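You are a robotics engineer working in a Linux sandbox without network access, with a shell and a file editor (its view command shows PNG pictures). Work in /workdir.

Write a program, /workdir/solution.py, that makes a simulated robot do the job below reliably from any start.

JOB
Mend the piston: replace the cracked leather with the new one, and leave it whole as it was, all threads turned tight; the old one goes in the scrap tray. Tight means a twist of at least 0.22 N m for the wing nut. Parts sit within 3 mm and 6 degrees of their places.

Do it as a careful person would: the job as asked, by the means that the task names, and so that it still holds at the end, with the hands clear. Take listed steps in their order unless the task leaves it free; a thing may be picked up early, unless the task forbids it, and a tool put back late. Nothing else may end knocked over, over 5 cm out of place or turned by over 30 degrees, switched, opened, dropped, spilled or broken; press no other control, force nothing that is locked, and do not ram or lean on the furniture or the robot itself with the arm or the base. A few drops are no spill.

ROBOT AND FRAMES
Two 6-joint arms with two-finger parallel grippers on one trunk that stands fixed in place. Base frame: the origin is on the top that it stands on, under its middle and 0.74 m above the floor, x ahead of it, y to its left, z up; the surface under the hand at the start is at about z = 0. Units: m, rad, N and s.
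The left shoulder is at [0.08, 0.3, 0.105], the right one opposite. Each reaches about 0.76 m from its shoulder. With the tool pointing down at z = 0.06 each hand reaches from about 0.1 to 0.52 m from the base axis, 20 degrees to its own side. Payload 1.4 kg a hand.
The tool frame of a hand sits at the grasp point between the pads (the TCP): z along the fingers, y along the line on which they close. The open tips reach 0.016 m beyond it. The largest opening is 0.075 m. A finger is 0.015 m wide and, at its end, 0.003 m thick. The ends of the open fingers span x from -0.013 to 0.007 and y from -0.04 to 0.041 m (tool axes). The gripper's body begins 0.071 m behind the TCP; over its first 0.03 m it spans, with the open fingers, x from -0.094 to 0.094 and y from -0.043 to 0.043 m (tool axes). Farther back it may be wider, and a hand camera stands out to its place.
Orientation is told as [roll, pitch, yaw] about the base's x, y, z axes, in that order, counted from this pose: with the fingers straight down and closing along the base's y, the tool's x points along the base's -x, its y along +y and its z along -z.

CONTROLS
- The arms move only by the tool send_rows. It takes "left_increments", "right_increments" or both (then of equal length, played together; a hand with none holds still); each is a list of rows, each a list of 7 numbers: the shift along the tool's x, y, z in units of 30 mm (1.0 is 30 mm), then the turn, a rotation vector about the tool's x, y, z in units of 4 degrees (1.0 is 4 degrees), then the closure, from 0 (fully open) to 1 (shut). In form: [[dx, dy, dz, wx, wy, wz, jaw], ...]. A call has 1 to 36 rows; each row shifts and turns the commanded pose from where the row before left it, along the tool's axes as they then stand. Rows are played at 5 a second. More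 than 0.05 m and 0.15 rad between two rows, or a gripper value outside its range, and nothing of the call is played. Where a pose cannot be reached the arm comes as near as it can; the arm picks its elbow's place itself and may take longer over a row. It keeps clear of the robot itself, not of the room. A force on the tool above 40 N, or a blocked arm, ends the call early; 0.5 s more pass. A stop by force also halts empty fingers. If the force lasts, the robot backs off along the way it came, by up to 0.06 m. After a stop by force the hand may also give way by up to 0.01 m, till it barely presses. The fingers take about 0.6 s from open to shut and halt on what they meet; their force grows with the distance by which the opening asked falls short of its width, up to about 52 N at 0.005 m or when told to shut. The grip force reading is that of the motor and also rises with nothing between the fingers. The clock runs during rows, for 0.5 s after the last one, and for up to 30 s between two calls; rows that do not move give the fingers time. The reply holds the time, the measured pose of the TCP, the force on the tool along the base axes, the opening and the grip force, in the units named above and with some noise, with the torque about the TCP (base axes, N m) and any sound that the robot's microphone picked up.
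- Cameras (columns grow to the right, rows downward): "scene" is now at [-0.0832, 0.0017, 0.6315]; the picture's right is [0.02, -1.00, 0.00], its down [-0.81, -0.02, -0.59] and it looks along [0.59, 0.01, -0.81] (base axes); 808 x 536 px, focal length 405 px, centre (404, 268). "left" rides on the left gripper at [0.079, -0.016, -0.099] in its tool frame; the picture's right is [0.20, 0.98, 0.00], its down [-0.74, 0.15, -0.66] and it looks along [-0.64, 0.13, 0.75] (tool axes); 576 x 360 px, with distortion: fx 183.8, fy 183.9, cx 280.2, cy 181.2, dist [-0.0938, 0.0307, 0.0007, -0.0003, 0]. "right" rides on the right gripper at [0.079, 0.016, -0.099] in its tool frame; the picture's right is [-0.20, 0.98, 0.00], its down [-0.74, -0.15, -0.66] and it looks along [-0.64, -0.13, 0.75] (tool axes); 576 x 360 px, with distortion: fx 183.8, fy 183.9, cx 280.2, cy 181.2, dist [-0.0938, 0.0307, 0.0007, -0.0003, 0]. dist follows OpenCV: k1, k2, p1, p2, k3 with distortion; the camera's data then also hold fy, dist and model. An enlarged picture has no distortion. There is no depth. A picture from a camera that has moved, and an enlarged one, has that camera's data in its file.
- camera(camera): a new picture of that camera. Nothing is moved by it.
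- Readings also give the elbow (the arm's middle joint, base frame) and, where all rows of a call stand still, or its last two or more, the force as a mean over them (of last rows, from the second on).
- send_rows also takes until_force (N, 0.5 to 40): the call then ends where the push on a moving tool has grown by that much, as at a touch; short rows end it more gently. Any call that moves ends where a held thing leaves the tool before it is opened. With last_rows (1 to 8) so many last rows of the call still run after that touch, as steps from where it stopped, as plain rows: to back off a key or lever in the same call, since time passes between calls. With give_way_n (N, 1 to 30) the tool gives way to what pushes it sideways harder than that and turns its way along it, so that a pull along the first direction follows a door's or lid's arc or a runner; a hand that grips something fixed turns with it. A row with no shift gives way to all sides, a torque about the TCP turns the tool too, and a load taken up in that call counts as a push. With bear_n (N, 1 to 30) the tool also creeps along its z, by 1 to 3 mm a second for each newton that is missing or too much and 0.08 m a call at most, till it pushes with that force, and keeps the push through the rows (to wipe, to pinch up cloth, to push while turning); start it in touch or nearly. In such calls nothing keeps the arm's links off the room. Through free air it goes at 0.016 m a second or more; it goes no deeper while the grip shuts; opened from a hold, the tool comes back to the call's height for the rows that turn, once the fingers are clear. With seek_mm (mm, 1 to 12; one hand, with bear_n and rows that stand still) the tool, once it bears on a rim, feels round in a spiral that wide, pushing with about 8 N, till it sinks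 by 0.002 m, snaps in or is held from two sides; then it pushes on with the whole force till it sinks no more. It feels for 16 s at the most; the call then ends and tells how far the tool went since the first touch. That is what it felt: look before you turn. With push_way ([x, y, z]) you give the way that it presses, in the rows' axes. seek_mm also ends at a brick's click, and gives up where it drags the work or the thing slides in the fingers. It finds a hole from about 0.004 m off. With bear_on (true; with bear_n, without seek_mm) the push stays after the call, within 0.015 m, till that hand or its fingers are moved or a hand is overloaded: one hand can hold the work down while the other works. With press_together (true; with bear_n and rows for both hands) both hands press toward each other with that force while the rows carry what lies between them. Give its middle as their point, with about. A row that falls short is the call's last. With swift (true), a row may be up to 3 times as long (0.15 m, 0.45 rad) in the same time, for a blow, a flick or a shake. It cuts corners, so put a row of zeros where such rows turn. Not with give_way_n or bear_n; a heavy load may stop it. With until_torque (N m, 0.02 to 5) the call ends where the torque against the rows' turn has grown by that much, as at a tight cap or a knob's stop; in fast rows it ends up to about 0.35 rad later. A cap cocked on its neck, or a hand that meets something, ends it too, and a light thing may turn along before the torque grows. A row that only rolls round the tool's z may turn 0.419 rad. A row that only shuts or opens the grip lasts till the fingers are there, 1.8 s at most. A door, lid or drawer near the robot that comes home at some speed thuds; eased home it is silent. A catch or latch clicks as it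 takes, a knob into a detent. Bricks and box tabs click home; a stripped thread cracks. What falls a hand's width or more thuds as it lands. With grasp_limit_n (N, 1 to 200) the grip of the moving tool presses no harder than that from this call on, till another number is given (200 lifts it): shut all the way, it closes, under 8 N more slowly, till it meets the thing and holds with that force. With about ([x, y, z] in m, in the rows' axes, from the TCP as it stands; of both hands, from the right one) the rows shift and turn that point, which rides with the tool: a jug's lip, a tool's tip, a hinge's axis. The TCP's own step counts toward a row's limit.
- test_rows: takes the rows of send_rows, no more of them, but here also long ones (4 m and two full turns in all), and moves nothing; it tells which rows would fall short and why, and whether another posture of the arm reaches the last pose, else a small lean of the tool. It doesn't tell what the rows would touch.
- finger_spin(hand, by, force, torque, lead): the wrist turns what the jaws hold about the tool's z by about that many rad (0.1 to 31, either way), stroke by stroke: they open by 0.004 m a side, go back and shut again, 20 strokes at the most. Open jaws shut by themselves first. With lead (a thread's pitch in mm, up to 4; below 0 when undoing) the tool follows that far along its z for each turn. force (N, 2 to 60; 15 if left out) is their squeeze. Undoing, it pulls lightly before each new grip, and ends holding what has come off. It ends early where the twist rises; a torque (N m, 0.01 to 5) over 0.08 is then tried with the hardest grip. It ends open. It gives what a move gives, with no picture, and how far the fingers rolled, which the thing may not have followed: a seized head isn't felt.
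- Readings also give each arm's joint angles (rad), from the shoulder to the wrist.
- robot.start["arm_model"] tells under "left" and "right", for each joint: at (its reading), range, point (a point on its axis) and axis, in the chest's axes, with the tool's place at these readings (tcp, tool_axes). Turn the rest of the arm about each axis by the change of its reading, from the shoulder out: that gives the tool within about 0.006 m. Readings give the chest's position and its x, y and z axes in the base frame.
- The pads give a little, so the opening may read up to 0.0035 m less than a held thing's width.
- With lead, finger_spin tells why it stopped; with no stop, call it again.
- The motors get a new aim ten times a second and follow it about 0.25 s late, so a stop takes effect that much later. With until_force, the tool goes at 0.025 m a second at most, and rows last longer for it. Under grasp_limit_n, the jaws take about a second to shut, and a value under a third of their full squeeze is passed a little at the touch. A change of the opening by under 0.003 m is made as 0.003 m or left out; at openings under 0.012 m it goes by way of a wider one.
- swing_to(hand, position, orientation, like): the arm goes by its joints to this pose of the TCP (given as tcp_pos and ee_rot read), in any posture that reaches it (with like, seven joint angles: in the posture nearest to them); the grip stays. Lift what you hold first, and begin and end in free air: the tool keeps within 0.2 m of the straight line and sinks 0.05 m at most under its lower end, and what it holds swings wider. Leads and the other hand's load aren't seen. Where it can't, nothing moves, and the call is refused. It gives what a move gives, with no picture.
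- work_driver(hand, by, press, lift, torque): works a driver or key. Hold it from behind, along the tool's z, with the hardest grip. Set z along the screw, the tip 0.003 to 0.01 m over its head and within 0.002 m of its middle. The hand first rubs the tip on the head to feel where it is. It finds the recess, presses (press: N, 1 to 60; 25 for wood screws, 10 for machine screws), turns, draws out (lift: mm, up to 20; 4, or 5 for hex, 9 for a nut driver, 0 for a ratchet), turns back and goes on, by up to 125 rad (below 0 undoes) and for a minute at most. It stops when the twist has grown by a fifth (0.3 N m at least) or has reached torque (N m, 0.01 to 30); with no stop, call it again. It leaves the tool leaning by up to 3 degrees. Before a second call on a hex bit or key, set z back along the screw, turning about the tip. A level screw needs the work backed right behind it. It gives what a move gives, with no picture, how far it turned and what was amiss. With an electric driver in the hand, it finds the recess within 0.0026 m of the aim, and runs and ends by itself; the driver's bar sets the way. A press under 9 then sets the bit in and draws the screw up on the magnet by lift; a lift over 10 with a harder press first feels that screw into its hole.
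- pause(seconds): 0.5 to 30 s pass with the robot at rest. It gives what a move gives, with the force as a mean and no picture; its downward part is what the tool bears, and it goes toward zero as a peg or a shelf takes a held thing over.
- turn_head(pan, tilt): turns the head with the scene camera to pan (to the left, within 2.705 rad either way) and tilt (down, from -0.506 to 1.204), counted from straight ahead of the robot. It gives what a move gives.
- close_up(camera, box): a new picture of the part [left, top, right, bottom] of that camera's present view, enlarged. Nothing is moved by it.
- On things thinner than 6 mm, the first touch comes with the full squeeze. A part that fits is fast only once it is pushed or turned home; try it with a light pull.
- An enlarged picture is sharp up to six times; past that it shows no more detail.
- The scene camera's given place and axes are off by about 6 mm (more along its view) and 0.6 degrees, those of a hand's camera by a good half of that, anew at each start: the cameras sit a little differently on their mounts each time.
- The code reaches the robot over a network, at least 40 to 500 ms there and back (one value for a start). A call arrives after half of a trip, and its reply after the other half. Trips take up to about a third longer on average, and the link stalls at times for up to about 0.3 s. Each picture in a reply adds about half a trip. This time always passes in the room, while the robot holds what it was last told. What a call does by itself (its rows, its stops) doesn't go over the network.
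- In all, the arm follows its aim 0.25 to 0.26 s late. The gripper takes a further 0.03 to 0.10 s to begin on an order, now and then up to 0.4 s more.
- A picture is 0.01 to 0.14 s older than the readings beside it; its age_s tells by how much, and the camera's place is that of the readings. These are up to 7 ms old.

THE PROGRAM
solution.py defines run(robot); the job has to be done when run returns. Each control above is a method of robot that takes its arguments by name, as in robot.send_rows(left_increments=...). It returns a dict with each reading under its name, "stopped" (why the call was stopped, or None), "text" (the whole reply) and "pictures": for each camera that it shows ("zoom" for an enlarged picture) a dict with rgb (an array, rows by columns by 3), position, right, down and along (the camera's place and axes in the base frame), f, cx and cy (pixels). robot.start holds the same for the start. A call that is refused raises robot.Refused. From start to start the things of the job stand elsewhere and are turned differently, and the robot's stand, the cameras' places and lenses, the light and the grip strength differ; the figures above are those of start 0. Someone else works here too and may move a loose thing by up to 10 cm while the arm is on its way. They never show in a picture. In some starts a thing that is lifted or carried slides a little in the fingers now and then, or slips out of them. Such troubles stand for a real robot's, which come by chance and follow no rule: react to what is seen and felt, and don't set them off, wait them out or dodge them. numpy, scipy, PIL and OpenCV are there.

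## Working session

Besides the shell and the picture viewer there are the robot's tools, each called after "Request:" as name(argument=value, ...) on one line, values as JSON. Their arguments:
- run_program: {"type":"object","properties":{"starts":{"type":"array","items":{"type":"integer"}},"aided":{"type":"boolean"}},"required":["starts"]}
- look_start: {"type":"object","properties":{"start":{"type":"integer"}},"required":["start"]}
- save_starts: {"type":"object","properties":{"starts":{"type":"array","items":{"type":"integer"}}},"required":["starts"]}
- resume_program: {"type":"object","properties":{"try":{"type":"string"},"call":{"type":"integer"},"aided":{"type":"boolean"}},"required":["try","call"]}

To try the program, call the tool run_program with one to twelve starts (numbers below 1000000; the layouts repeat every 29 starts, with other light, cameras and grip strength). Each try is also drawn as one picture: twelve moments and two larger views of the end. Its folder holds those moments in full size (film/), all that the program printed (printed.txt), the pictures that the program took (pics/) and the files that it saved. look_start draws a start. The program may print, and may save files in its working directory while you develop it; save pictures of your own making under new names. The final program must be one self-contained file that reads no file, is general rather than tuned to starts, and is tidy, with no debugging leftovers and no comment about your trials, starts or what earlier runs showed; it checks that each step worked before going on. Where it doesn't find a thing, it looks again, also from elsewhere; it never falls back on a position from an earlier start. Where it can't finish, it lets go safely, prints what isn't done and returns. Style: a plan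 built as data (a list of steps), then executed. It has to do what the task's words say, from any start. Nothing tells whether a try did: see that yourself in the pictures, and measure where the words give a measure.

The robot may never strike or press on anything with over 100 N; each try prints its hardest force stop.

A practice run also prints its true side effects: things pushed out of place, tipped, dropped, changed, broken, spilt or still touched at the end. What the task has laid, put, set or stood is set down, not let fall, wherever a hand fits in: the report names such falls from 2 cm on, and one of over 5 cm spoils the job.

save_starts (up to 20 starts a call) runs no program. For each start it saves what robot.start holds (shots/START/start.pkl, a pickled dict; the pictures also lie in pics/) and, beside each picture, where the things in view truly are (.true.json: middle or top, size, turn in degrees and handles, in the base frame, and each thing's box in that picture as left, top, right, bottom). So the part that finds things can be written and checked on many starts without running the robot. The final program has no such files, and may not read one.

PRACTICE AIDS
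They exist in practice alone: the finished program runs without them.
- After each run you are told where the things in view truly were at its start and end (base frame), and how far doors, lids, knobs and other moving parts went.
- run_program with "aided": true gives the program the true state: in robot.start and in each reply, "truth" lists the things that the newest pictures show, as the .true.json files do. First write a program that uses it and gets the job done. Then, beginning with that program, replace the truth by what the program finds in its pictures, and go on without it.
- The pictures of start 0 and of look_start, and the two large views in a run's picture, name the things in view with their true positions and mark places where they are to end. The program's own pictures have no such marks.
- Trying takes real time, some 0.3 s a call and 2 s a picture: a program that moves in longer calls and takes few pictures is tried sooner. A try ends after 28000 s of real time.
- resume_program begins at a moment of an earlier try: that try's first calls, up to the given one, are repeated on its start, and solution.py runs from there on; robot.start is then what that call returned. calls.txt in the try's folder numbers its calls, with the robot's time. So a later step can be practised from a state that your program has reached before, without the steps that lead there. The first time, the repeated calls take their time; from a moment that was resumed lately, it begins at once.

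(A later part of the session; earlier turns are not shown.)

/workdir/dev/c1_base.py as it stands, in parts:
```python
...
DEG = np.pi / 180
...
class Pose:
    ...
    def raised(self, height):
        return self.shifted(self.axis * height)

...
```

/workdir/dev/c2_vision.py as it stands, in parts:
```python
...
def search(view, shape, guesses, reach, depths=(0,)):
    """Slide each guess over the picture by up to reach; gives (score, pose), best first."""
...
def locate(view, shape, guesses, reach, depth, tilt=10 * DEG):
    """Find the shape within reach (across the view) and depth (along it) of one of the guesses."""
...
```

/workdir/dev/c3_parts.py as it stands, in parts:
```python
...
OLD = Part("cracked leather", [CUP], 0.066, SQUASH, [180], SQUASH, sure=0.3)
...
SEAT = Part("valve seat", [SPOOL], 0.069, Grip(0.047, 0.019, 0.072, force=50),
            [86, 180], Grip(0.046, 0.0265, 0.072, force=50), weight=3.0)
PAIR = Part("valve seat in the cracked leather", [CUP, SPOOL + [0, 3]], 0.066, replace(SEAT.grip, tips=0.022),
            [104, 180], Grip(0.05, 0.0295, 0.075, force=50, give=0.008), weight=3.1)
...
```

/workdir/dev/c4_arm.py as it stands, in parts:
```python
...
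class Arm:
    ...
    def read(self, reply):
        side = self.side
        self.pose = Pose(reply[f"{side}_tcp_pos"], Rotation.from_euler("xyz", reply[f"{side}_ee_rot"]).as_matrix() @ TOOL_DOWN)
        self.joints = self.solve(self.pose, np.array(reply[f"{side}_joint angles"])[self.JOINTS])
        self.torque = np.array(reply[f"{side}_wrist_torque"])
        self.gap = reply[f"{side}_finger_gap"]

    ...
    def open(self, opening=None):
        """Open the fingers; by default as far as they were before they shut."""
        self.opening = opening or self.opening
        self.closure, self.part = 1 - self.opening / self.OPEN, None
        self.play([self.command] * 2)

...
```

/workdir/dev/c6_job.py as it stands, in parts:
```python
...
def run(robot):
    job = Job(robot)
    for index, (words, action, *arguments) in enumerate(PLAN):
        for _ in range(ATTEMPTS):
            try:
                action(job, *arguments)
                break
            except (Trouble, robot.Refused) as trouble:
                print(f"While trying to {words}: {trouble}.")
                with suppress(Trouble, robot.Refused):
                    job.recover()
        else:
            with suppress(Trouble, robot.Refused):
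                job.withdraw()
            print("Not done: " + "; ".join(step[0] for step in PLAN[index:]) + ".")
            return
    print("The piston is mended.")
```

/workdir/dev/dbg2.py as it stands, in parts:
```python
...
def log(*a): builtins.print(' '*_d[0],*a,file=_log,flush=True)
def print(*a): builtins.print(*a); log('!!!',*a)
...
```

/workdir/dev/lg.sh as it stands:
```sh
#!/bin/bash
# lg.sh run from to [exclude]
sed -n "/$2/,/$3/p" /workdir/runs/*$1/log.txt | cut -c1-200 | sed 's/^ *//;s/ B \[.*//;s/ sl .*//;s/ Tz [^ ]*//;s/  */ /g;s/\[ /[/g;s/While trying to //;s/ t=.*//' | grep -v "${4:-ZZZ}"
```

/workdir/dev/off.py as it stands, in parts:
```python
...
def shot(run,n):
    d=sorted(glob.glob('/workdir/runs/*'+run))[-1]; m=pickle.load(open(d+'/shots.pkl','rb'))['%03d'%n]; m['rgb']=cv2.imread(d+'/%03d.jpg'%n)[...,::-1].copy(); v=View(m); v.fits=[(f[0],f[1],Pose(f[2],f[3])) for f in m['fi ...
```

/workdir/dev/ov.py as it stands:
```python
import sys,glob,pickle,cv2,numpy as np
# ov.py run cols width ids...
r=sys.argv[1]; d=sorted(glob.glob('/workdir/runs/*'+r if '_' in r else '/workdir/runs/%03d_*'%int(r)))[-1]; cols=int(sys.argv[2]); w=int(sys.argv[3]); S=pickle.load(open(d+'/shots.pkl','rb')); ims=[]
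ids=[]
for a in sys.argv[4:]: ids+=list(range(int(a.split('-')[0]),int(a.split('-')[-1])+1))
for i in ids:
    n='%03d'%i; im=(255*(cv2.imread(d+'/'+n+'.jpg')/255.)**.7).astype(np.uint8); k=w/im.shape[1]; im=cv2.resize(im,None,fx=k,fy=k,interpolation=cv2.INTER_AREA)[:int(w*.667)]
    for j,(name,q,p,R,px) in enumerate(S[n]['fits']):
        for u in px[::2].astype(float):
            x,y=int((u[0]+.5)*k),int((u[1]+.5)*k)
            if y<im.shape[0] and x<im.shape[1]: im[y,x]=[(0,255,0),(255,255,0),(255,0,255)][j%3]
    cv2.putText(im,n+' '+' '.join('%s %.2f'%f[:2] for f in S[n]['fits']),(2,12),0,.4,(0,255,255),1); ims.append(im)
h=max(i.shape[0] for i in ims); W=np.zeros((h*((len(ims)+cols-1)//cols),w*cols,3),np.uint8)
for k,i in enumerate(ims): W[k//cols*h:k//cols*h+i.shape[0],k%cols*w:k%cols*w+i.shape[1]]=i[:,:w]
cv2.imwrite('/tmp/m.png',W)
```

```bash
cd /workdir/dev; ./lg.sh 029_start63 '> strip' 'Not done' '^> go\|^> free' | cut -c1-135 | awk '/set_down/{s=1} /see|!!!/{s=0} !(s&&/^mv/)' | sed -n '14,90p'
```

```text
see 061 seat 0.70 at [292.4 -54.2 186.2] d [0. 0.2 0.3] ax [0. -0.]
> meeting
< meeting (P[360 -40 140],-0,0)
mv r 31 P[357 -73 141] err [2.4 -1.6 5. ] 1.2 F [0.5 0.7 -0.4] gap 47.2
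see 062 pair 0.75 at [362.7 -41. 147.1] d [0.3 2. -0.6] ax [-0. 0.]
see 062 seat 0.70 at [363.2 -43.8 147. ] d [0.8 1.9 -0.8] ax [-0.2 0. ]
mv l 29 P[359 31 147] err [-0.7 -0.5 -1.3] 0.4 F [0.7 0.1 2. ] gap 75.0
see 063 pair 0.62 at [346.4 -32.8 157.6] d [-16.1 10.8 -8.2] ax [-1.8 4.4]
mv l 9 P[343 -8 156] err [0.8 -0.7 -0.3] 0.3 F [-1.5 0.7 1. ] gap 75.0
see 064 pair 0.49 at [346.8 -32.3 158.4] d [0.3 0.8 -0.4] ax [-0.3 0.4]
mv l 5 P[343 -30 158] err [0. -0.4 1.4] 0.3 F [-0.3 1.1 1.3] gap 75.0
see 065 pair 0.52 at [346.9 -32.9 158.3] d [0.2 -0.1 0.5] ax [0.8 -1. ]
mv l 1 P[343 -30 158] err [-0.5 -0.3 -3.2] 0.6 F [2.3 -1.3 -0.3] gap 75.0
shut gap 54.0 12.6
TEXT stopped in row 4 (left hand): the held thing left the tool; the commanded pose is now the measured one
mv l 2 P[343 -22 158] err [-0.9 -0.2 -1.2] 0.3 F [1.8 -1.3 -0.8] gap 49.4
mv l 2 P[343 -19 158] err [-1.3 -0.1 -0.9] 0.4 F [1.3 -1.9 -2.5] gap 49.2
shut gap 48.4 10.1
mv l 8 P[344 5 156] err [-0.8 2. 4.5] 0.8 F [0.5 -0.7 -1.9] gap 35.6
see 066 pair 0.58 at [359.9 -39.1 145. ] d [0.3 -0.1 -0.7] ax [-0.1 0. ]
see 066 seat 0.87 at [359.8 -42.1 145. ] d [0.2 -0.1 -0.6] ax [-0.1 -0. ]
TEXT heard: thud stopped in row 1 (left hand): the held thing left the tool; the commanded pose is now the measured one
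!!! pull the cracked leather off the valve seat: stopped in row 1 (left hand): the held thing left the tool; the commanded pose is now 
> recover
> strip
> set_aside valve seat
> park right right
< free_spot P[197 -457 31]
mv l 32 P[250 389 160] err [-0.8 1.3 2. ] 0.5 F [1.5 1. 1.4] gap 74.4
mv r 24 P[197 -457 66] err [2. -1.1 1.1] 0.4 F [1. 0. -0.8] gap 47.2
see 067 seat 0.91 at [200.9 -461.6 36.9] d [-0.1 -1. 0.8] ax [0.1 -0.1]
> set_down right P[198 -457 31]
see 068 seat 0.89 at [198.1 -458.3 1.6] d [-1.4 0.5 -0.2] ax [0.8 0.2]
> scrap
> find cracked leather
mv r 8 P[250 -389 160] err [-0.2 -0.2 -1.8] 0.4 F [-0.3 -0.5 -0.5] gap 72.2
mv l 18 P[280 73 140] err [-2.5 1.4 0.2] 0.5 F [-0.7 -0.1 -0.2] gap 74.4
see 070 old 0.51 at [311. 1.7 39.8] d [-9.8 -10. -15.6] ax [-1.6 1.8]
see 071 old 0.75 at [315.6 -3.9 14.8] d [-7.9 6.9 10.8] ax [-1.4 0.1]
< find P[316 -4 15]
> pick_up right cracked leather .
> rescue cracked leather right
> pick_up right cracked leather . 0.008
> pick_up right cracked leather . 0.008
> pick_up right cracked leather . 0.008
> pick_up right cracked leather . 0.008
> pick_up right cracked leather . 0.008
> pick_up left cracked leather . 0.008
mv l 13 P[317 0 83] err [-1.6 -0.7 -2.4] 0.4 F [-0.8 1.6 0.6] gap 74.4
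see 072 old 0.71 at [310. -0. 13.9] d [-5.7 3.9 -0.8] ax [0.5 -0. ]
mv l 4 P[311 3 50] err [5.6 -9.5 15.1] 3.5 F [1.6 -0.9 4.6] gap 74.4
see 073 old 0.68 at [310. 1.4 13.6] d [0. 1.5 -0.2] ax [0. -0.1]
mv l 8 P[311 5 31] err [4.6 -16.7 30.4] 6.1 F [0.1 4.6 16. ] gap 74.4
see 074 old 0.66 at [309. 2. 12.] d [-1. 0.6 -1.6] ax [0.1 -0.4]
mv l 8 P[310 5 30] err [5.4 -17.5 31.5] 6.8 F [0.7 4.6 19. ] gap 74.4
see 075 old 0.66 at [308.3 2.2 11.5] d [-0.7 0.2 -0.5] ax [0.1 -0.2]
mv l 8 P[309 5 29] err [4.9 -18.3 30. ] 7.0 F [-0.8 8. 21.5] gap 74.4
see 076 old 0.66 at [307.1 2.2 9.7] d [-1.2 0.1 -1.8] ax [0.2 -0.2]
shut gap 28.4 9.7
mv l 8 P[294 0 90] err [11.5 3.7 -22.1] 5.0 F [4.8 -3.1 -1.9] gap 6.8
> park left right
< free_spot P[165 107 46]
TEXT stopped in row 13 (left hand): the held thing left the tool; the commanded pose is now the measured one
!!! put the cracked leather in the scrap tray: the cracked leather slipped from the fingers.
> recover
> scrap
> find cracked leather
mv l 8 P[172 172 140] err [-6.5 16.3 -13.1] 6.9 F [-1.7 -0.8 -0.1] gap 75.0
see 078 old 0.84 at [318.4 3.6 17.5] d [-2.4 2.4 2.6] ax [-0. 0.2]
see 079 old 0.25 at [331.5 5. 7.2] d [1. -0.1 0.1] ax [2.4 -0.4]
see 080 old 0.35 at [341.8 -22.3 -19.6] d [-2.7 -11.9 3.8] ax [0.2 1.2]
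< find P[318 4 17]
> pick_up right cracked leather .
> rescue cracked leather right
> pick_up right cracked leather . 0.008
> pick_up right cracked leather . 0.008
mv l 16 P[250 389 160] err [-10.3 3.3 -13.1] 5.2 F [-1.6 -2. -1.8] gap 75.0
```

```bash
cd /workdir/dev; f(){ sed 's/^ *//;s/ B \[.*//;s/ sl .*//;s/ Tz [^ ]*//;s/  */ /g;s/\[ /[/g;s/While trying to //;s/ t=.*//' ../runs/$1/log.txt | grep -v '^> go' | grep -B$3 -A$4 -m1 "$2" | cut -c1-130; echo ======; }; f 029_start58 "did not go onto" 34 0;  f 029_start60 "did not go onto" 30 0
```

```text
mv l 4 P[215 25 32] err [1. -1.2 -1.8] 0.3 F [-1. -0.9 2.1] gap 67.7
see 112 disc 0.68 at [217.7 21.3 0.8] d [2. 0.8 0.1] ax [-0.2 0.2]
mv l 3 P[217 24 18] err [0.4 -0.3 0.4] 0.2 F [-0.1 -0.1 0.4] gap 67.7
see 113 disc 0.66 at [218.7 21.5 1. ] d [0.4 0.9 0.3] ax [0. 0.1]
shut gap 42.0 10.1
mv l 7 P[219 24 52] err [1.6 -0.3 -2. ] 0.5 F [-0.1 0.1 -0.8] gap 42.0
see 114 disc 0.68 at [224.7 20.4 32.6] d [2.8 3.4 -1.1] ax [0.6 -0.1]
> align -0.5732
mv l 16 P[285 161 200] err [0.1 1.3 -1.2] 0.5 F [0.6 -1.2 0.9] gap 42.0
see 115 disc 0.89 at [291.1 160.6 180.7] d [1.5 -0.4 -0.4] ax [0.2 0.3]
see 115 rod3 0.73 at [287.7 160.5 151.4] d [-0.3 0.2 -1.1] ax [-0.4 -0. ]
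FOOT [1.7 -0. 181.5]
mv l 6 P[282 162 173] err [0.9 0.8 0.1] 0.4 F [2.3 -0.1 0.8] gap 42.0
see 116 disc 0.85 at [288.8 161. 155.2] d [0.1 -0.2 -0.3] ax [0. -0.1]
see 116 rod3 0.73 at [288.9 159. 151.3] d [1.2 -1.4 -0. ] ax [0. 0.]
FOOT [-0.4 2. 155.9]
mv l 1 P[283 161 174] err [0.2 -0.3 -1.1] 0.3 F [0.6 -0.5 1. ] gap 42.0
see 117 disc 0.86 at [289.4 158.8 154.5] d [-0. 0.1 0.3] ax [-0.2 0.3]
see 117 rod3 0.75 at [289. 159.1 151.2] d [0.1 0.1 -0.1] ax [0. 0.]
FOOT [0.2 -0.3 155.3]
> enter -0.5732
mv l 7 P[282 161 160] err [0.2 -0.4 6.2] 1.2 F [-0.1 -0.1 4.9] gap 42.0
> feel P[282 161 161] 0.0015
mv l 22 P[282 161 161] err [0.6 -0.4 5.3] 0.9 F [1. -0.2 4.1] gap 42.0
mv l 4 P[282 161 160] err [1.1 -0.1 6. ] 1.0 F [-0.2 -0.9 7.6] gap 42.0
> feel P[282 161 161] 0.003
mv l 22 P[282 161 161] err [0.8 -0.4 5.1] 1.1 F [1. -1.2 4.5] gap 42.0
mv l 4 P[282 161 160] err [0.9 -1.2 6. ] 1.3 F [-0.4 0.2 7.2] gap 42.0
> feel P[282 161 161] 0.0045
mv l 22 P[282 161 161] err [2.1 -2.6 5.2] 1.5 F [1.9 -0.8 5.3] gap 42.0
mv l 4 P[282 161 160] err [2.5 -2.3 6. ] 1.6 F [-0.4 -0.8 5.7] gap 42.0
> feel P[282 161 161] 0.006
mv l 23 P[282 161 161] err [3.2 -3.4 5.1] 1.6 F [1.3 -0.9 5.5] gap 42.0
mv l 4 P[282 161 160] err [3.6 -3.2 6. ] 1.7 F [0.9 -0.9 6.5] gap 42.0
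!!! fit the valve disc: the valve disc did not go onto the rod.
======
mv l 1 P[282 153 185] err [-0.6 -0.7 -0.2] 0.2 F [0.6 -0.8 0.6] gap 27.0
see 121 weight 0.86 at [284.1 149.3 158.6] d [-0.2 0.5 0.1] ax [-0. -0.]
see 121 rod4 0.78 at [285.4 150.5 154.4] d [1. 1.2 -0.2] ax [0. 0.]
FOOT [-1.5 -1.5 156.1]
mv l 1 P[283 154 185] err [1. -0.6 0.4] 0.1 F [-1.3 0.7 -2.8] gap 27.0
see 122 weight 0.83 at [286.5 149.6 158.8] d [0.3 -0.4 -0. ] ax [-0.1 0.1]
see 122 rod4 0.79 at [285.5 150.1 154.5] d [0.1 -0.5 0.2] ax [-0. 0.]
FOOT [0.8 -0.7 156.3]
mv l 1 P[283 154 185] err [-2. 1.3 -1. ] 0.2 F [-1.7 -0.5 -0.9] gap 27.0
see 123 weight 0.84 at [283.7 151.8 157.5] d [-0.1 0.2 0. ] ax [0.1 -0.1]
see 123 rod4 0.77 at [285.3 150.5 154.4] d [-0.1 0.4 -0.1] ax [0. 0.]
FOOT [-1.7 1.1 155.1]
mv l 1 P[283 154 185] err [-0. 0.1 0.1] 0.4 F [-1.6 1.3 -3.1] gap 27.0
see 124 weight 0.86 at [285. 150.8 158.1] d [-0.3 -0.3 -0.3] ax [0.1 0.1]
see 124 rod4 0.77 at [285.2 150.3 154.1] d [-0.1 -0.2 -0.3] ax [-0. 0.]
FOOT [-0.4 0.2 156. ]
> enter -0.6289
mv l 7 P[283 153 172] err [1.3 -1.2 9.6] 1.7 F [0.4 0.7 5.3] gap 27.0
> feel P[283 153 173] 0.0015
mv l 22 P[283 154 173] err [1.4 -0.9 8.6] 2.0 F [0.5 0.4 5.4] gap 27.0
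mv l 5 P[283 153 172] err [1.7 -0.8 9.4] 2.0 F [-1.4 2.4 6.7] gap 27.0
> feel P[283 153 173] 0.003
mv l 22 P[283 153 173] err [1.7 -1.1 8.7] 1.8 F [1.4 0.3 5.4] gap 27.0
mv l 5 P[283 153 172] err [1.8 -1.2 9.4] 1.8 F [-1.1 0.1 5.1] gap 27.0
> feel P[283 153 173] 0.0045
mv l 22 P[283 153 173] err [5.5 -3.6 8.9] 2.5 F [1.5 -0.4 5.6] gap 27.0
mv l 6 P[283 153 172] err [5.2 -4. 9.7] 2.4 F [0.3 0.3 5.3] gap 27.0
> feel P[283 153 173] 0.006
mv l 24 P[283 153 173] err [6.9 -5.2 9.2] 3.0 F [1.6 -0.5 5.7] gap 27.0
mv l 7 P[283 153 172] err [7. -4.9 9.9] 2.9 F [-0.3 -1.1 6.4] gap 27.0
!!! fit the valve weight: the valve weight did not go onto the rod.
======
```

```bash
cd /workdir/dev; cat > ctx.sh <<'EOF'
#!/bin/bash
# ctx.sh run pattern before after [nth]
sed 's/^ *//;s/ B \[.*//;s/ sl .*//;s/ Tz [^ ]*//;s/  */ /g;s/\[ /[/g;s/While trying to //;s/ t=.*//' /workdir/runs/$1/log.txt | grep -v '^> go\|^> free_spot' | cut -c1-140 > /tmp/ctx.txt
n=$(grep -n "$2" /tmp/ctx.txt | sed -n "${5:-1}p" | cut -d: -f1)
sed -n "$((n-$3)),$((n+$4))p" /tmp/ctx.txt; echo =====
EOF
chmod +x ctx.sh; ./ctx.sh 029_start75 "not where it was" 10 32; ./ctx.sh 029_start60 "not where it was" 5 12
```

```text
mv l 29 P[319 36 179] err [1. 0.2 3.7] 1.2 F [-1.4 -0.2 -1.7] gap 46.8
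see 063 pair 0.59 at [320.3 -1.5 180.6] d [-0.9 3.3 -1.6] ax [-0.1 -0.1]
see 063 seat 0.69 at [320.4 1.4 180.7] d [-0.8 3.2 -1.7] ax [-0.2 0.1]
mv r 25 P[317 -74 181] err [-1.3 -0.7 -2.2] 0.2 F [0.6 0.1 1.3] gap 75.0
see 064 pair 0.60 at [309.3 2.6 188.4] d [-10.8 -8. 4.2] ax [-1.5 0.7]
mv r 11 P[306 -22 189] err [-1.7 0.5 1.5] 0.5 F [-1.8 -1.2 -0.2] gap 75.0
see 065 pair 0.45 at [309.9 3.6 189.4] d [0.6 -1. 1. ] ax [-0.4 -0.6]
mv r 5 P[306 1 190] err [-0.8 -0.3 -1.1] 0.2 F [-1.2 -1.9 0. ] gap 75.0
see 066 pair 0.42 at [312.3 7.3 188.7] d [2.5 0.7 3.6] ax [-1.4 -0.2]
mv r 7 P[309 -69 190] err [1.7 -0.4 -0.2] 0.7 F [0.9 1.2 -0.4] gap 75.0
!!! pull the cracked leather off the valve seat: the valve seat in the cracked leather is not where it was expected.
> recover
> strip
> meeting
< meeting (P[320 0 180],0,-0)
mv r 24 P[250 -389 160] err [1.7 -0.2 1.4] 0.7 F [0.5 0.2 -0.7] gap 75.0
mv l 3 P[320 38 182] err [-0.1 -0.5 -0.5] 0.2 F [0.2 -0.5 -3.6] gap 46.8
see 067 pair 0.60 at [319.4 -0.8 179.5] d [-0.6 -0. -0.3] ax [0. 0.1]
see 067 seat 0.66 at [319.7 2.1 179.6] d [-0.3 -0.1 -0.4] ax [-0.1 0.2]
mv r 26 P[315 -73 180] err [1.8 -0.3 -4.1] 0.7 F [1.1 -0.7 0.7] gap 75.0
see 068 pair 0.61 at [309.3 3.4 188.5] d [-10.1 -9. 4.2] ax [-1.3 0.7]
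mv r 12 P[306 -21 189] err [-0.6 0.9 -0.6] 0.2 F [-0.9 -1.1 0.3] gap 75.0
see 069 pair 0.42 at [308.8 2.3 190.8] d [-0.5 -2.2 -1.1] ax [-1.1 0.7]
mv r 5 P[307 -69 190] err [0.4 -0.5 2.5] 0.6 F [1.1 0.4 -0.2] gap 75.0
!!! pull the cracked leather off the valve seat: the valve seat in the cracked leather is not where it was expected.
> recover
> strip
> meeting
< meeting (P[320 0 180],0,-0)
mv r 24 P[250 -389 160] err [0.1 2.3 0.1] 0.7 F [1. -0.1 -1.9] gap 75.0
mv l 3 P[320 38 182] err [1.2 0.4 1.5] 0.2 F [-2.3 0.1 -1.5] gap 46.5
see 070 pair 0.61 at [321.7 0.3 181.5] d [0.5 0.1 -0.1] ax [-0. -0.1]
see 070 seat 0.68 at [321.6 3.4 181.6] d [0.4 -0.1 -0. ] ax [-0. 0.1]
mv r 26 P[318 -72 182] err [1.8 -0.4 1.2] 0.6 F [0.2 -0.9 2.3] gap 75.0
see 071 pair 0.63 at [311.6 4.3 190.3] d [-10.1 -8.9 4. ] ax [-1.2 1.9]
mv r 11 P[308 -20 191] err [0.8 -0. 1.9] 0.5 F [-0.5 -1.1 -1.3] gap 75.0
see 072 pair 0.48 at [311.4 4.4 191.9] d [-0.2 -1.6 0. ] ax [-0.8 1. ]
mv r 5 P[307 2 192] err [-0.3 0.3 0.1] 0.3 F [0.1 -1.1 -1.1] gap 75.0
see 073 pair 0.52 at [310.6 4.9 192.3] d [-0.7 -0.4 0.5] ax [0. 0.6]
mv r 1 P[307 2 193] err [-0.2 0.2 -1.3] 0.4 F [1.2 -0.8 -2.5] gap 75.0
shut gap 54.9 14.1
mv r 3 P[307 -3 193] err [1.3 -1.4 -1.2] 0.3 F [1.1 1.7 0.3] gap 50.5
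mv r 2 P[307 -6 193] err [1.2 -1.2 -1.4] 0.5 F [0.8 -0.2 -0.9] gap 50.5
=====
see 146 collar 0.83 at [282.9 148.7 134. ] d [-0.4 0.3 0.5] ax [0.2 -0.1]
> start_nut
> pick_up left wing nut .
mv l 15 P[297 297 79] err [-1.2 1.8 1.4] 0.5 F [1.4 0.5 0.8] gap 51.9
see 147 nut 0.28 at [388.5 265. -12.4] d [89.5 -30. -15.5] ax [-5.4 -4.9]
!!! start the wing nut on its thread: the wing nut is not where it was expected.
> recover
> start_nut
> find wing nut
mv l 8 P[212 275 140] err [0.2 -1.2 0.2] 0.5 F [-0.2 1.9 -1.7] gap 51.9
see 149 nut 0.80 at [279. 234.9 4.1] d [-0.8 -0.3 1.3] ax [0. 0.5]
see 150 nut 0.81 at [279. 234.9 4.1] d [0.8 0.4 1.4] ax [1.6 0.5]
see 151 nut 0.41 at [263.5 205.3 28.9] d [11.9 7. -6.3] ax [0.3 1.2]
see 152 nut 0.40 at [280.4 167.2 -29.3] d [4. -16.5 -3.7] ax [-1.2 0.5]
< find P[279 235 4]
> pick_up left wing nut .
> rescue wing nut left
> pick_up left wing nut . 0.008
=====
```

```bash
cd /workdir/dev; cat > en.py <<'EOF'
import sys,re,glob
for d in sorted(glob.glob('/workdir/runs/%s_*'%sys.argv[1])):
    L=open(d+'/log.txt').read().split('\n'); part=None
    for i,l in enumerate(L):
        m=re.search(r'> fit (.*) t=',l)
        if m: part=m[1]
        if '> enter' in l:
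            foot=[x for x in L[:i] if 'FOOT' in x][-1]; ind=len(l)-len(l.lstrip()); out=[]
            prev=re.search(r'err \[(.*?)\]',[x for x in L[:i] if ' mv ' in x][-1])[1].split()
            for x in L[i+1:]:
                if 'FOOT' in x: out.append('=>'+' '.join(x.split()[1:])); break
                if '!!!' in x: out.append('FAIL'); break
                if ' mv ' in x: out.append(','.join(re.search(r'err \[(.*?)\]',x)[1].split()))
                if '> feel' in x: out.append('f')
            print(d[-2:],part.split()[-1],' '.join(foot.split()[1:]),','.join(prev),'|',' '.join(out if len(out)<12 else out[:4]+['...']+out[-2:]))
EOF
python3 en.py 029
```

```text
58 leather [ 0.4 -0.1 154.5] 0.2,0.,-1.3 | 0.,0.8,0.6 0.1,0.1,2.6 =>[ -0.5 1.1 138.5]
58 seat [ 0.3 0.1 155.1] 0.3,-0.1,-0.7 | -0.6,-0.2,0.2 -0.1,-0.3,-0.2 =>[ -0.7 0.4 135.9]
58 disc [ 0.2 -0.3 155.3] 0.2,-0.3,-1.1 | 0.2,-0.4,6.2 f 0.6,-0.4,5.3 1.1,-0.1,6. ... 3.6,-3.2,6. FAIL
58 disc [ -1.2 -1.1 155.8] -0.8,-0.3,-0.3 | 1.3,-0.,6.4 f 2.6,-1.8,3.6 2.9,-1.7,4.6 f 3.2,-1.8,1.1 2.9,-2.1,1.9 3.7,-2.3,2.8 =>[ 3.3 -1.4 139.1]
58 weight [ 1.9 -0.6 156.5] 1.7,-0.6,0.3 | -0.6,-0.4,2.9 0.7,0.4,0.1 =>[ -1.1 -0.6 135.5]
58 collar [ 1.5 -0.1 156.8] 1.7,-0.4,0.6 | 0.5,0.2,1.4 0.,-0.3,0. =>[ -2. 0.2 136.8]
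60 leather [ -0.2 -0.5 159.4] 0.8,0.5,3. | -0.2,-0.1,-0.9 -0.2,0.6,0.3 =>[ 0.3 -0.7 135. ]
60 seat [ 0.4 -0.5 155.7] 0.6,-0.6,0.1 | 0.1,0.3,0.3 -0.4,0.9,0.7 =>[ -0.4 0.6 136.1]
60 disc [ -0.5 -0.7 153.9] 0.5,0.5,-2.3 | 1.2,-0.8,5.3 f 1.,-1.2,0.4 1.4,-0.8,1.3 1.2,-1.6,1.8 =>[ 1.7 -1.1 137.5]
60 weight [ -0.4 0.2 156. ] -0.,0.1,0.1 | 1.3,-1.2,9.6 f 1.4,-0.9,8.6 1.7,-0.8,9.4 ... 7.,-4.9,9.9 FAIL
60 weight [ 0.1 0.1 155.7] 0.,0.1,0.1 | -0.1,-0.1,-0. -0.2,0.,-0. =>[ -0. -0. 135.6]
60 collar [ -0.3 0.2 154.1] -0.2,0.6,-1.6 | 0.8,0.4,0.6 0.3,0.3,0.5 =>[ -0.6 0.2 137. ]
66 leather [ -0.1 -1. 155.9] -0.5,-0.5,0.3 | -0.4,0.3,-2. -0.9,0.6,-1. =>[ 0.4 0.6 135. ]
66 seat [ -0.4 0.5 155.8] -0.2,0.7,-0.4 | -1.6,-0.5,0.8 -1.9,0.6,1.6 =>[ -0.3 0.5 137.4]
66 disc [ -0.7 -0.8 155.2] -0.7,-0.4,-0.5 | -1.2,-0.6,6.3 f 1.7,-1.2,1.3 0.6,-0.8,1.8 0.2,-0.8,1.1 =>[ 1.6 -1. 137.3]
66 weight [ 0.5 0.2 155.5] 0.3,-0.1,-0. | -1.6,0.6,-0.9 -2.,0.6,-0.5 =>[ -0.4 0.7 135.3]
66 collar [ 0.4 -0.2 155.6] -1.,-0.2,-0.3 | -0.9,-0.1,-0.3 -0.8,1.,-1.4 =>[ -0.4 -0. 135.1]
75 leather [ 0.2 2. 154.5] -0.9,1.8,-1.1 | 0.5,-0.2,-0.9 1.8,0.2,-0.7 =>[ -0.3 0.9 134.9]
75 seat [ 0.3 0.1 156.8] 0.3,0.,0.8 | -0.3,0.1,0.2 1.1,0.5,-0.6 =>[ -0.1 1. 135.4]
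75 disc [ -0.6 0.6 155.5] -0.3,0.7,-0.2 | 1.4,-1.6,5. f 2.5,-0.8,-0.5 2.4,-1.,0. 2.6,-1.8,0.7 =>[ 2.3 -1.1 137.2]
75 weight [ 0.7 0.4 157.1] 0.2,0.2,1.2 | -0.2,-1.5,-1.1 0.4,-0.1,-0.9 =>[ -0.3 0.6 134.3]
75 collar [ 0.1 0. 156.6] 1.5,-1.7,0.3 | -0.5,-1.,-0.8 0.4,-0.7,-0.5 =>[ -1.5 0.6 135.9]
84 leather [ 0.2 -0.1 155.8] -0.3,-0.6,0.4 | -0.2,0.3,1.1 -0.3,0.1,-1.3 =>[ 0.4 0.8 134.3]
84 seat [ 0.2 -0.1 156.5] -0.2,-0.6,0.2 | 0.1,-0.,0.5 0.1,0.3,0.9 =>[ 0.2 0.4 136.4]
84 disc [ -0.6 -0.6 155.2] -0.8,-0.6,-0.6 | 1.3,-0.8,0.7 0.7,-1.6,0.6 =>[ 1.2 -0.7 136.9]
84 weight [ -0.1 0.3 155.1] -0.3,0.1,-1. | -0.4,0.5,0. -0.8,0.7,0.7 =>[ -0.3 0.7 135.7]
84 collar [ -0.6 0.4 155.7] -0.2,0.4,-0.5 | -0.8,0.2,1.9 0.1,0.8,1.1 =>[ -0.9 0.6 137.4]
```

```bash
cd /workdir/dev; cat off.py | head -40; python3 ov.py 029_start72 4 320 074 075 077 079 >/dev/null; grep -n "rod1" ../runs/029_start{58,60,66,84}/log.txt | awk -F'see' '{print $1 $2}' | sed 's/ \+/ /g' | cut -c1-60 | awk 'NR%5==1'
```

```text
import pickle,glob,os,sys,json
_d=os.getcwd(); os.chdir('/tmp')
exec(''.join(open(f).read() for f in sorted(glob.glob('/workdir/dev/c[1-9]_*.py'))))
os.chdir(_d); np.set_printoptions(precision=2,suppress=True,linewidth=200)
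class Fake:
    def __init__(s,n): s.start=pickle.load(open(f'/workdir/shots/{n}/start.pkl','rb')); s.truth={t['name']:t for t in json.load(open(f'/workdir/shots/{n}/pics/000_scene.true.json'))['things']}
def load(run,name):
    d=glob.glob('/workdir/runs/%03d_*'%run)[0] if isinstance(run,int) else '/workdir/runs/'+run
    S=pickle.load(open(d+'/shots.pkl','rb')); name=[k for k in S if k.startswith(name)][0]; m=S[name]
    m['rgb']=cv2.imread(d+'/'+name+'.png')[...,::-1].copy(); v=View(m); v.poses=[Pose(*p) for p in m['poses']]; v.extra=m['extra']; return v
def draw(v,fits,k=1):
    im=cv2.resize((255*(v.rgb/255.)**.7).astype(np.uint8),None,fx=k,fy=k,interpolation=cv2.INTER_CUBIC)
    for s,p in fits:
        for u in v.outline(s,p)[1]: im[int(round((u[1]+.5)*k-.5)),int(round((u[0]+.5)*k-.5))]=(0,255,0)
    return im
def save(ims,cols,f='/tmp/m.png'):
    h=max(i.shape[0] for i in ims); w=max(i.shape[1] for i in ims); W=np.zeros((h*((len(ims)+cols-1)//cols),w*cols,3),np.uint8)
    for k,i in enumerate(ims): W[k//cols*h:k//cols*h+i.shape[0],k%cols*w:k%cols*w+i.shape[1]]=i
    cv2.imwrite(f,W[...,::-1])
def shot(run,n):
    d=sorted(glob.glob('/workdir/runs/*'+run))[-1]; m=pickle.load(open(d+'/shots.pkl','rb'))['%03d'%n]; m['rgb']=cv2.imread(d+'/%03d.jpg'%n)[...,::-1].copy(); v=View(m); v.fits=[(f[0],f[1],Pose(f[2],f[3])) for f in m['fits']]; return v
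../runs/029_start58/log.txt:398: 087 rod1 0.89 at [288.4 158
../runs/029_start58/log.txt:420: 092 rod1 0.80 at [292.8 155
../runs/029_start60/log.txt:378: 082 rod1 0.83 at [285.4 151
../runs/029_start66/log.txt:383: 088 rod1 0.95 at [293.7 143
../runs/029_start66/log.txt:405: 093 rod1 0.90 at [290.4 143
../runs/029_start84/log.txt:372: 077 rod1 0.92 at [239.2 148
```

View /tmp/m.png

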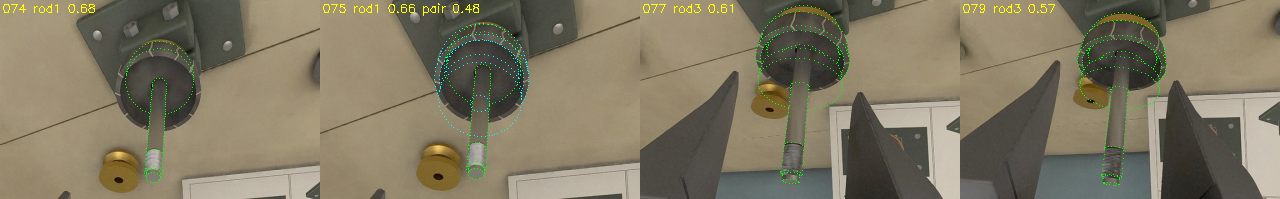

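```bash
cd /workdir/dev; cat > /tmp/t.py <<'EOF'
exec(open('/workdir/dev/off.py').read())
for run,ns in (('029_start72',(74,75,77)),('029_start58',(87,88)),('029_start60',(82,83)),('029_start66',(88,89)),('029_start84',(77,78))):
    for n in ns:
        v=shot(run,n); rod=[f for f in v.fits if f[0].startswith('rod')][0][2]
        print(run,n,[(p.name,round(locate(v,p.shape,[rod.raised(p.seat)],.004,.003,3*DEG)[0],2)) for p in (OLD,PAIR,SEAT)])
EOF
python3 /tmp/t.py
```

```text
029_start72 74 [('cracked leather', 0.72), ('valve seat in the cracked leather', 0.52), ('valve seat', 0.27)]
029_start72 75 [('cracked leather', 0.7), ('valve seat in the cracked leather', 0.49), ('valve seat', 0.24)]
029_start72 77 [('cracked leather', 0.72), ('valve seat in the cracked leather', 0.54), ('valve seat', 0.33)]
029_start58 87 [('cracked leather', 0.27), ('valve seat in the cracked leather', 0.22), ('valve seat', 0.24)]
029_start58 88 [('cracked leather', 0.25), ('valve seat in the cracked leather', 0.16), ('valve seat', 0.21)]
029_start60 82 [('cracked leather', 0.2), ('valve seat in the cracked leather', 0.17), ('valve seat', 0.23)]
029_start60 83 [('cracked leather', 0.26), ('valve seat in the cracked leather', 0.29), ('valve seat', 0.28)]
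029_start66 88 [('cracked leather', 0.26), ('valve seat in the cracked leather', 0.17), ('valve seat', 0.23)]
029_start66 89 [('cracked leather', 0.26), ('valve seat in the cracked leather', 0.17), ('valve seat', 0.2)]
029_start84 77 [('cracked leather', 0.24), ('valve seat in the cracked leather', 0.14), ('valve seat', 0.28)]
029_start84 78 [('cracked leather', 0.22), ('valve seat in the cracked leather', 0.15), ('valve seat', 0.25)]
```

```bash
cd /workdir/dev; grep -h " old " ../runs/029_start{58,60,66,75,84}/log.txt ../runs/027*/log.txt | sed 's/ \+/ /g' | cut -c1-75; for p in pair nut disc collar weight new seat tray; do echo -n "$p: "; grep -h "see .* $p " ../runs/029*/log.txt | awk '{print $4}' | sort | awk '{a[NR]=$1} END{for(i=1;i<=10;i++) printf "%s ",a[i]; print "... 10%:",a[int(NR/10)+1],"median",a[int(NR/2)],"n",NR}'; done
```

```text
 see 080 old 0.50 at [375. -89.8 25.1] d [-4.5 1.4 -4. ] ax [0.8 3.1]
 see 073 old 0.46 at [376.9 -91. 27.9] d [-4.2 -1. -2.9] ax [0.2 0.1]
 see 074 old 0.18 at [ 369.9 -104.2 11.4] d [ 3.7 -7. 9.3] ax [ 0.5 -2.4]
 see 076 old 0.78 at [ 381. -125.8 7.1] d [-0.2 -0. 1. ] ax [-0.2 -0.9]
 see 077 old 0.48 at [ 386.1 -125.5 16.6] d [ 8.2 -1.8 11.6] ax [-1.8 -2.3]
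 see 078 old 0.48 at [ 386.3 -122.9 15.1] d [10.8 -5.4 -1.8] ax [ 1.8 -0.3]
 see 079 old 0.58 at [ 277.4 -109.8 22. ] d [-2.8 -3.3 -2.7] ax [ 1.6 -1.4]
 see 069 old 0.56 at [ 331.6 -104.8 20. ] d [-9.5 1.3 -1.9] ax [2.5 0.2]
 see 158 old 0.58 at [ 295.5 -111.4 16.5] d [ 1.9 3.5 -2.4] ax [3.8 0.3]
 see 069 old 0.42 at [297.3 -97. 24.8] d [-10.5 -15.7 -0.4] ax [-1.2 -1.3]
 see 067 old 0.53 at [ 271.6 -108.5 22.4] d [-0.9 -3.2 -1.8] ax [ 1.1 -2.2]
 see 071 old 0.48 at [378.9 -82.3 32.7] d [-7.5 -0.1 -2.2] ax [-1.5 1.4]
 see 068 old 0.13 at [ 367. -101.6 29.3] d [ 6.7 -0.9 -10. ] ax [ 2.5 -2.5]
 see 070 old 0.74 at [ 376.6 -145. 6. ] d [-0.4 0.1 0.7] ax [-0.2 0. ]
 see 071 old 0.74 at [ 376.5 -145. 6. ] d [ 2.7 1.4 -2.9] ax [-1. 0.5]
 see 072 old 0.50 at [ 370.5 -146.1 31. ] d [-8.5 -0.5 -9.7] ax [0.3 1.6]
 see 070 old 0.58 at [ 325.2 -101.2 20.1] d [-3.5 1.5 -3.6] ax [ 3.2 -0.7]
pair: 0.42 0.42 0.45 0.48 0.48 0.49 0.50 0.50 0.50 0.51 ... 10%: 0.48 median 0.60 n 45
nut: 0.28 0.40 0.41 0.52 0.53 0.53 0.54 0.55 0.55 0.56 ... 10%: 0.78 median 0.84 n 764
disc: 0.61 0.64 0.64 0.65 0.65 0.65 0.66 0.66 0.66 0.67 ... 10%: 0.66 median 0.74 n 86
collar: 0.35 0.37 0.41 0.47 0.51 0.52 0.55 0.73 0.76 0.76 ... 10%: 0.76 median 0.82 n 83
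weight: 0.71 0.72 0.72 0.72 0.73 0.73 0.73 0.73 0.73 0.75 ... 10%: 0.73 median 0.82 n 86
new: 0.39 0.43 0.45 0.46 0.47 0.52 0.52 0.54 0.55 0.55 ... 10%: 0.55 median 0.68 n 97
seat: 0.63 0.64 0.66 0.67 0.67 0.67 0.67 0.67 0.67 0.68 ... 10%: 0.68 median 0.89 n 101
tray: 0.26 0.45 0.47 0.63 0.65 0.65 0.66 0.67 0.69 0.69 ... 10%: 0.65 median 0.74 n 47
```

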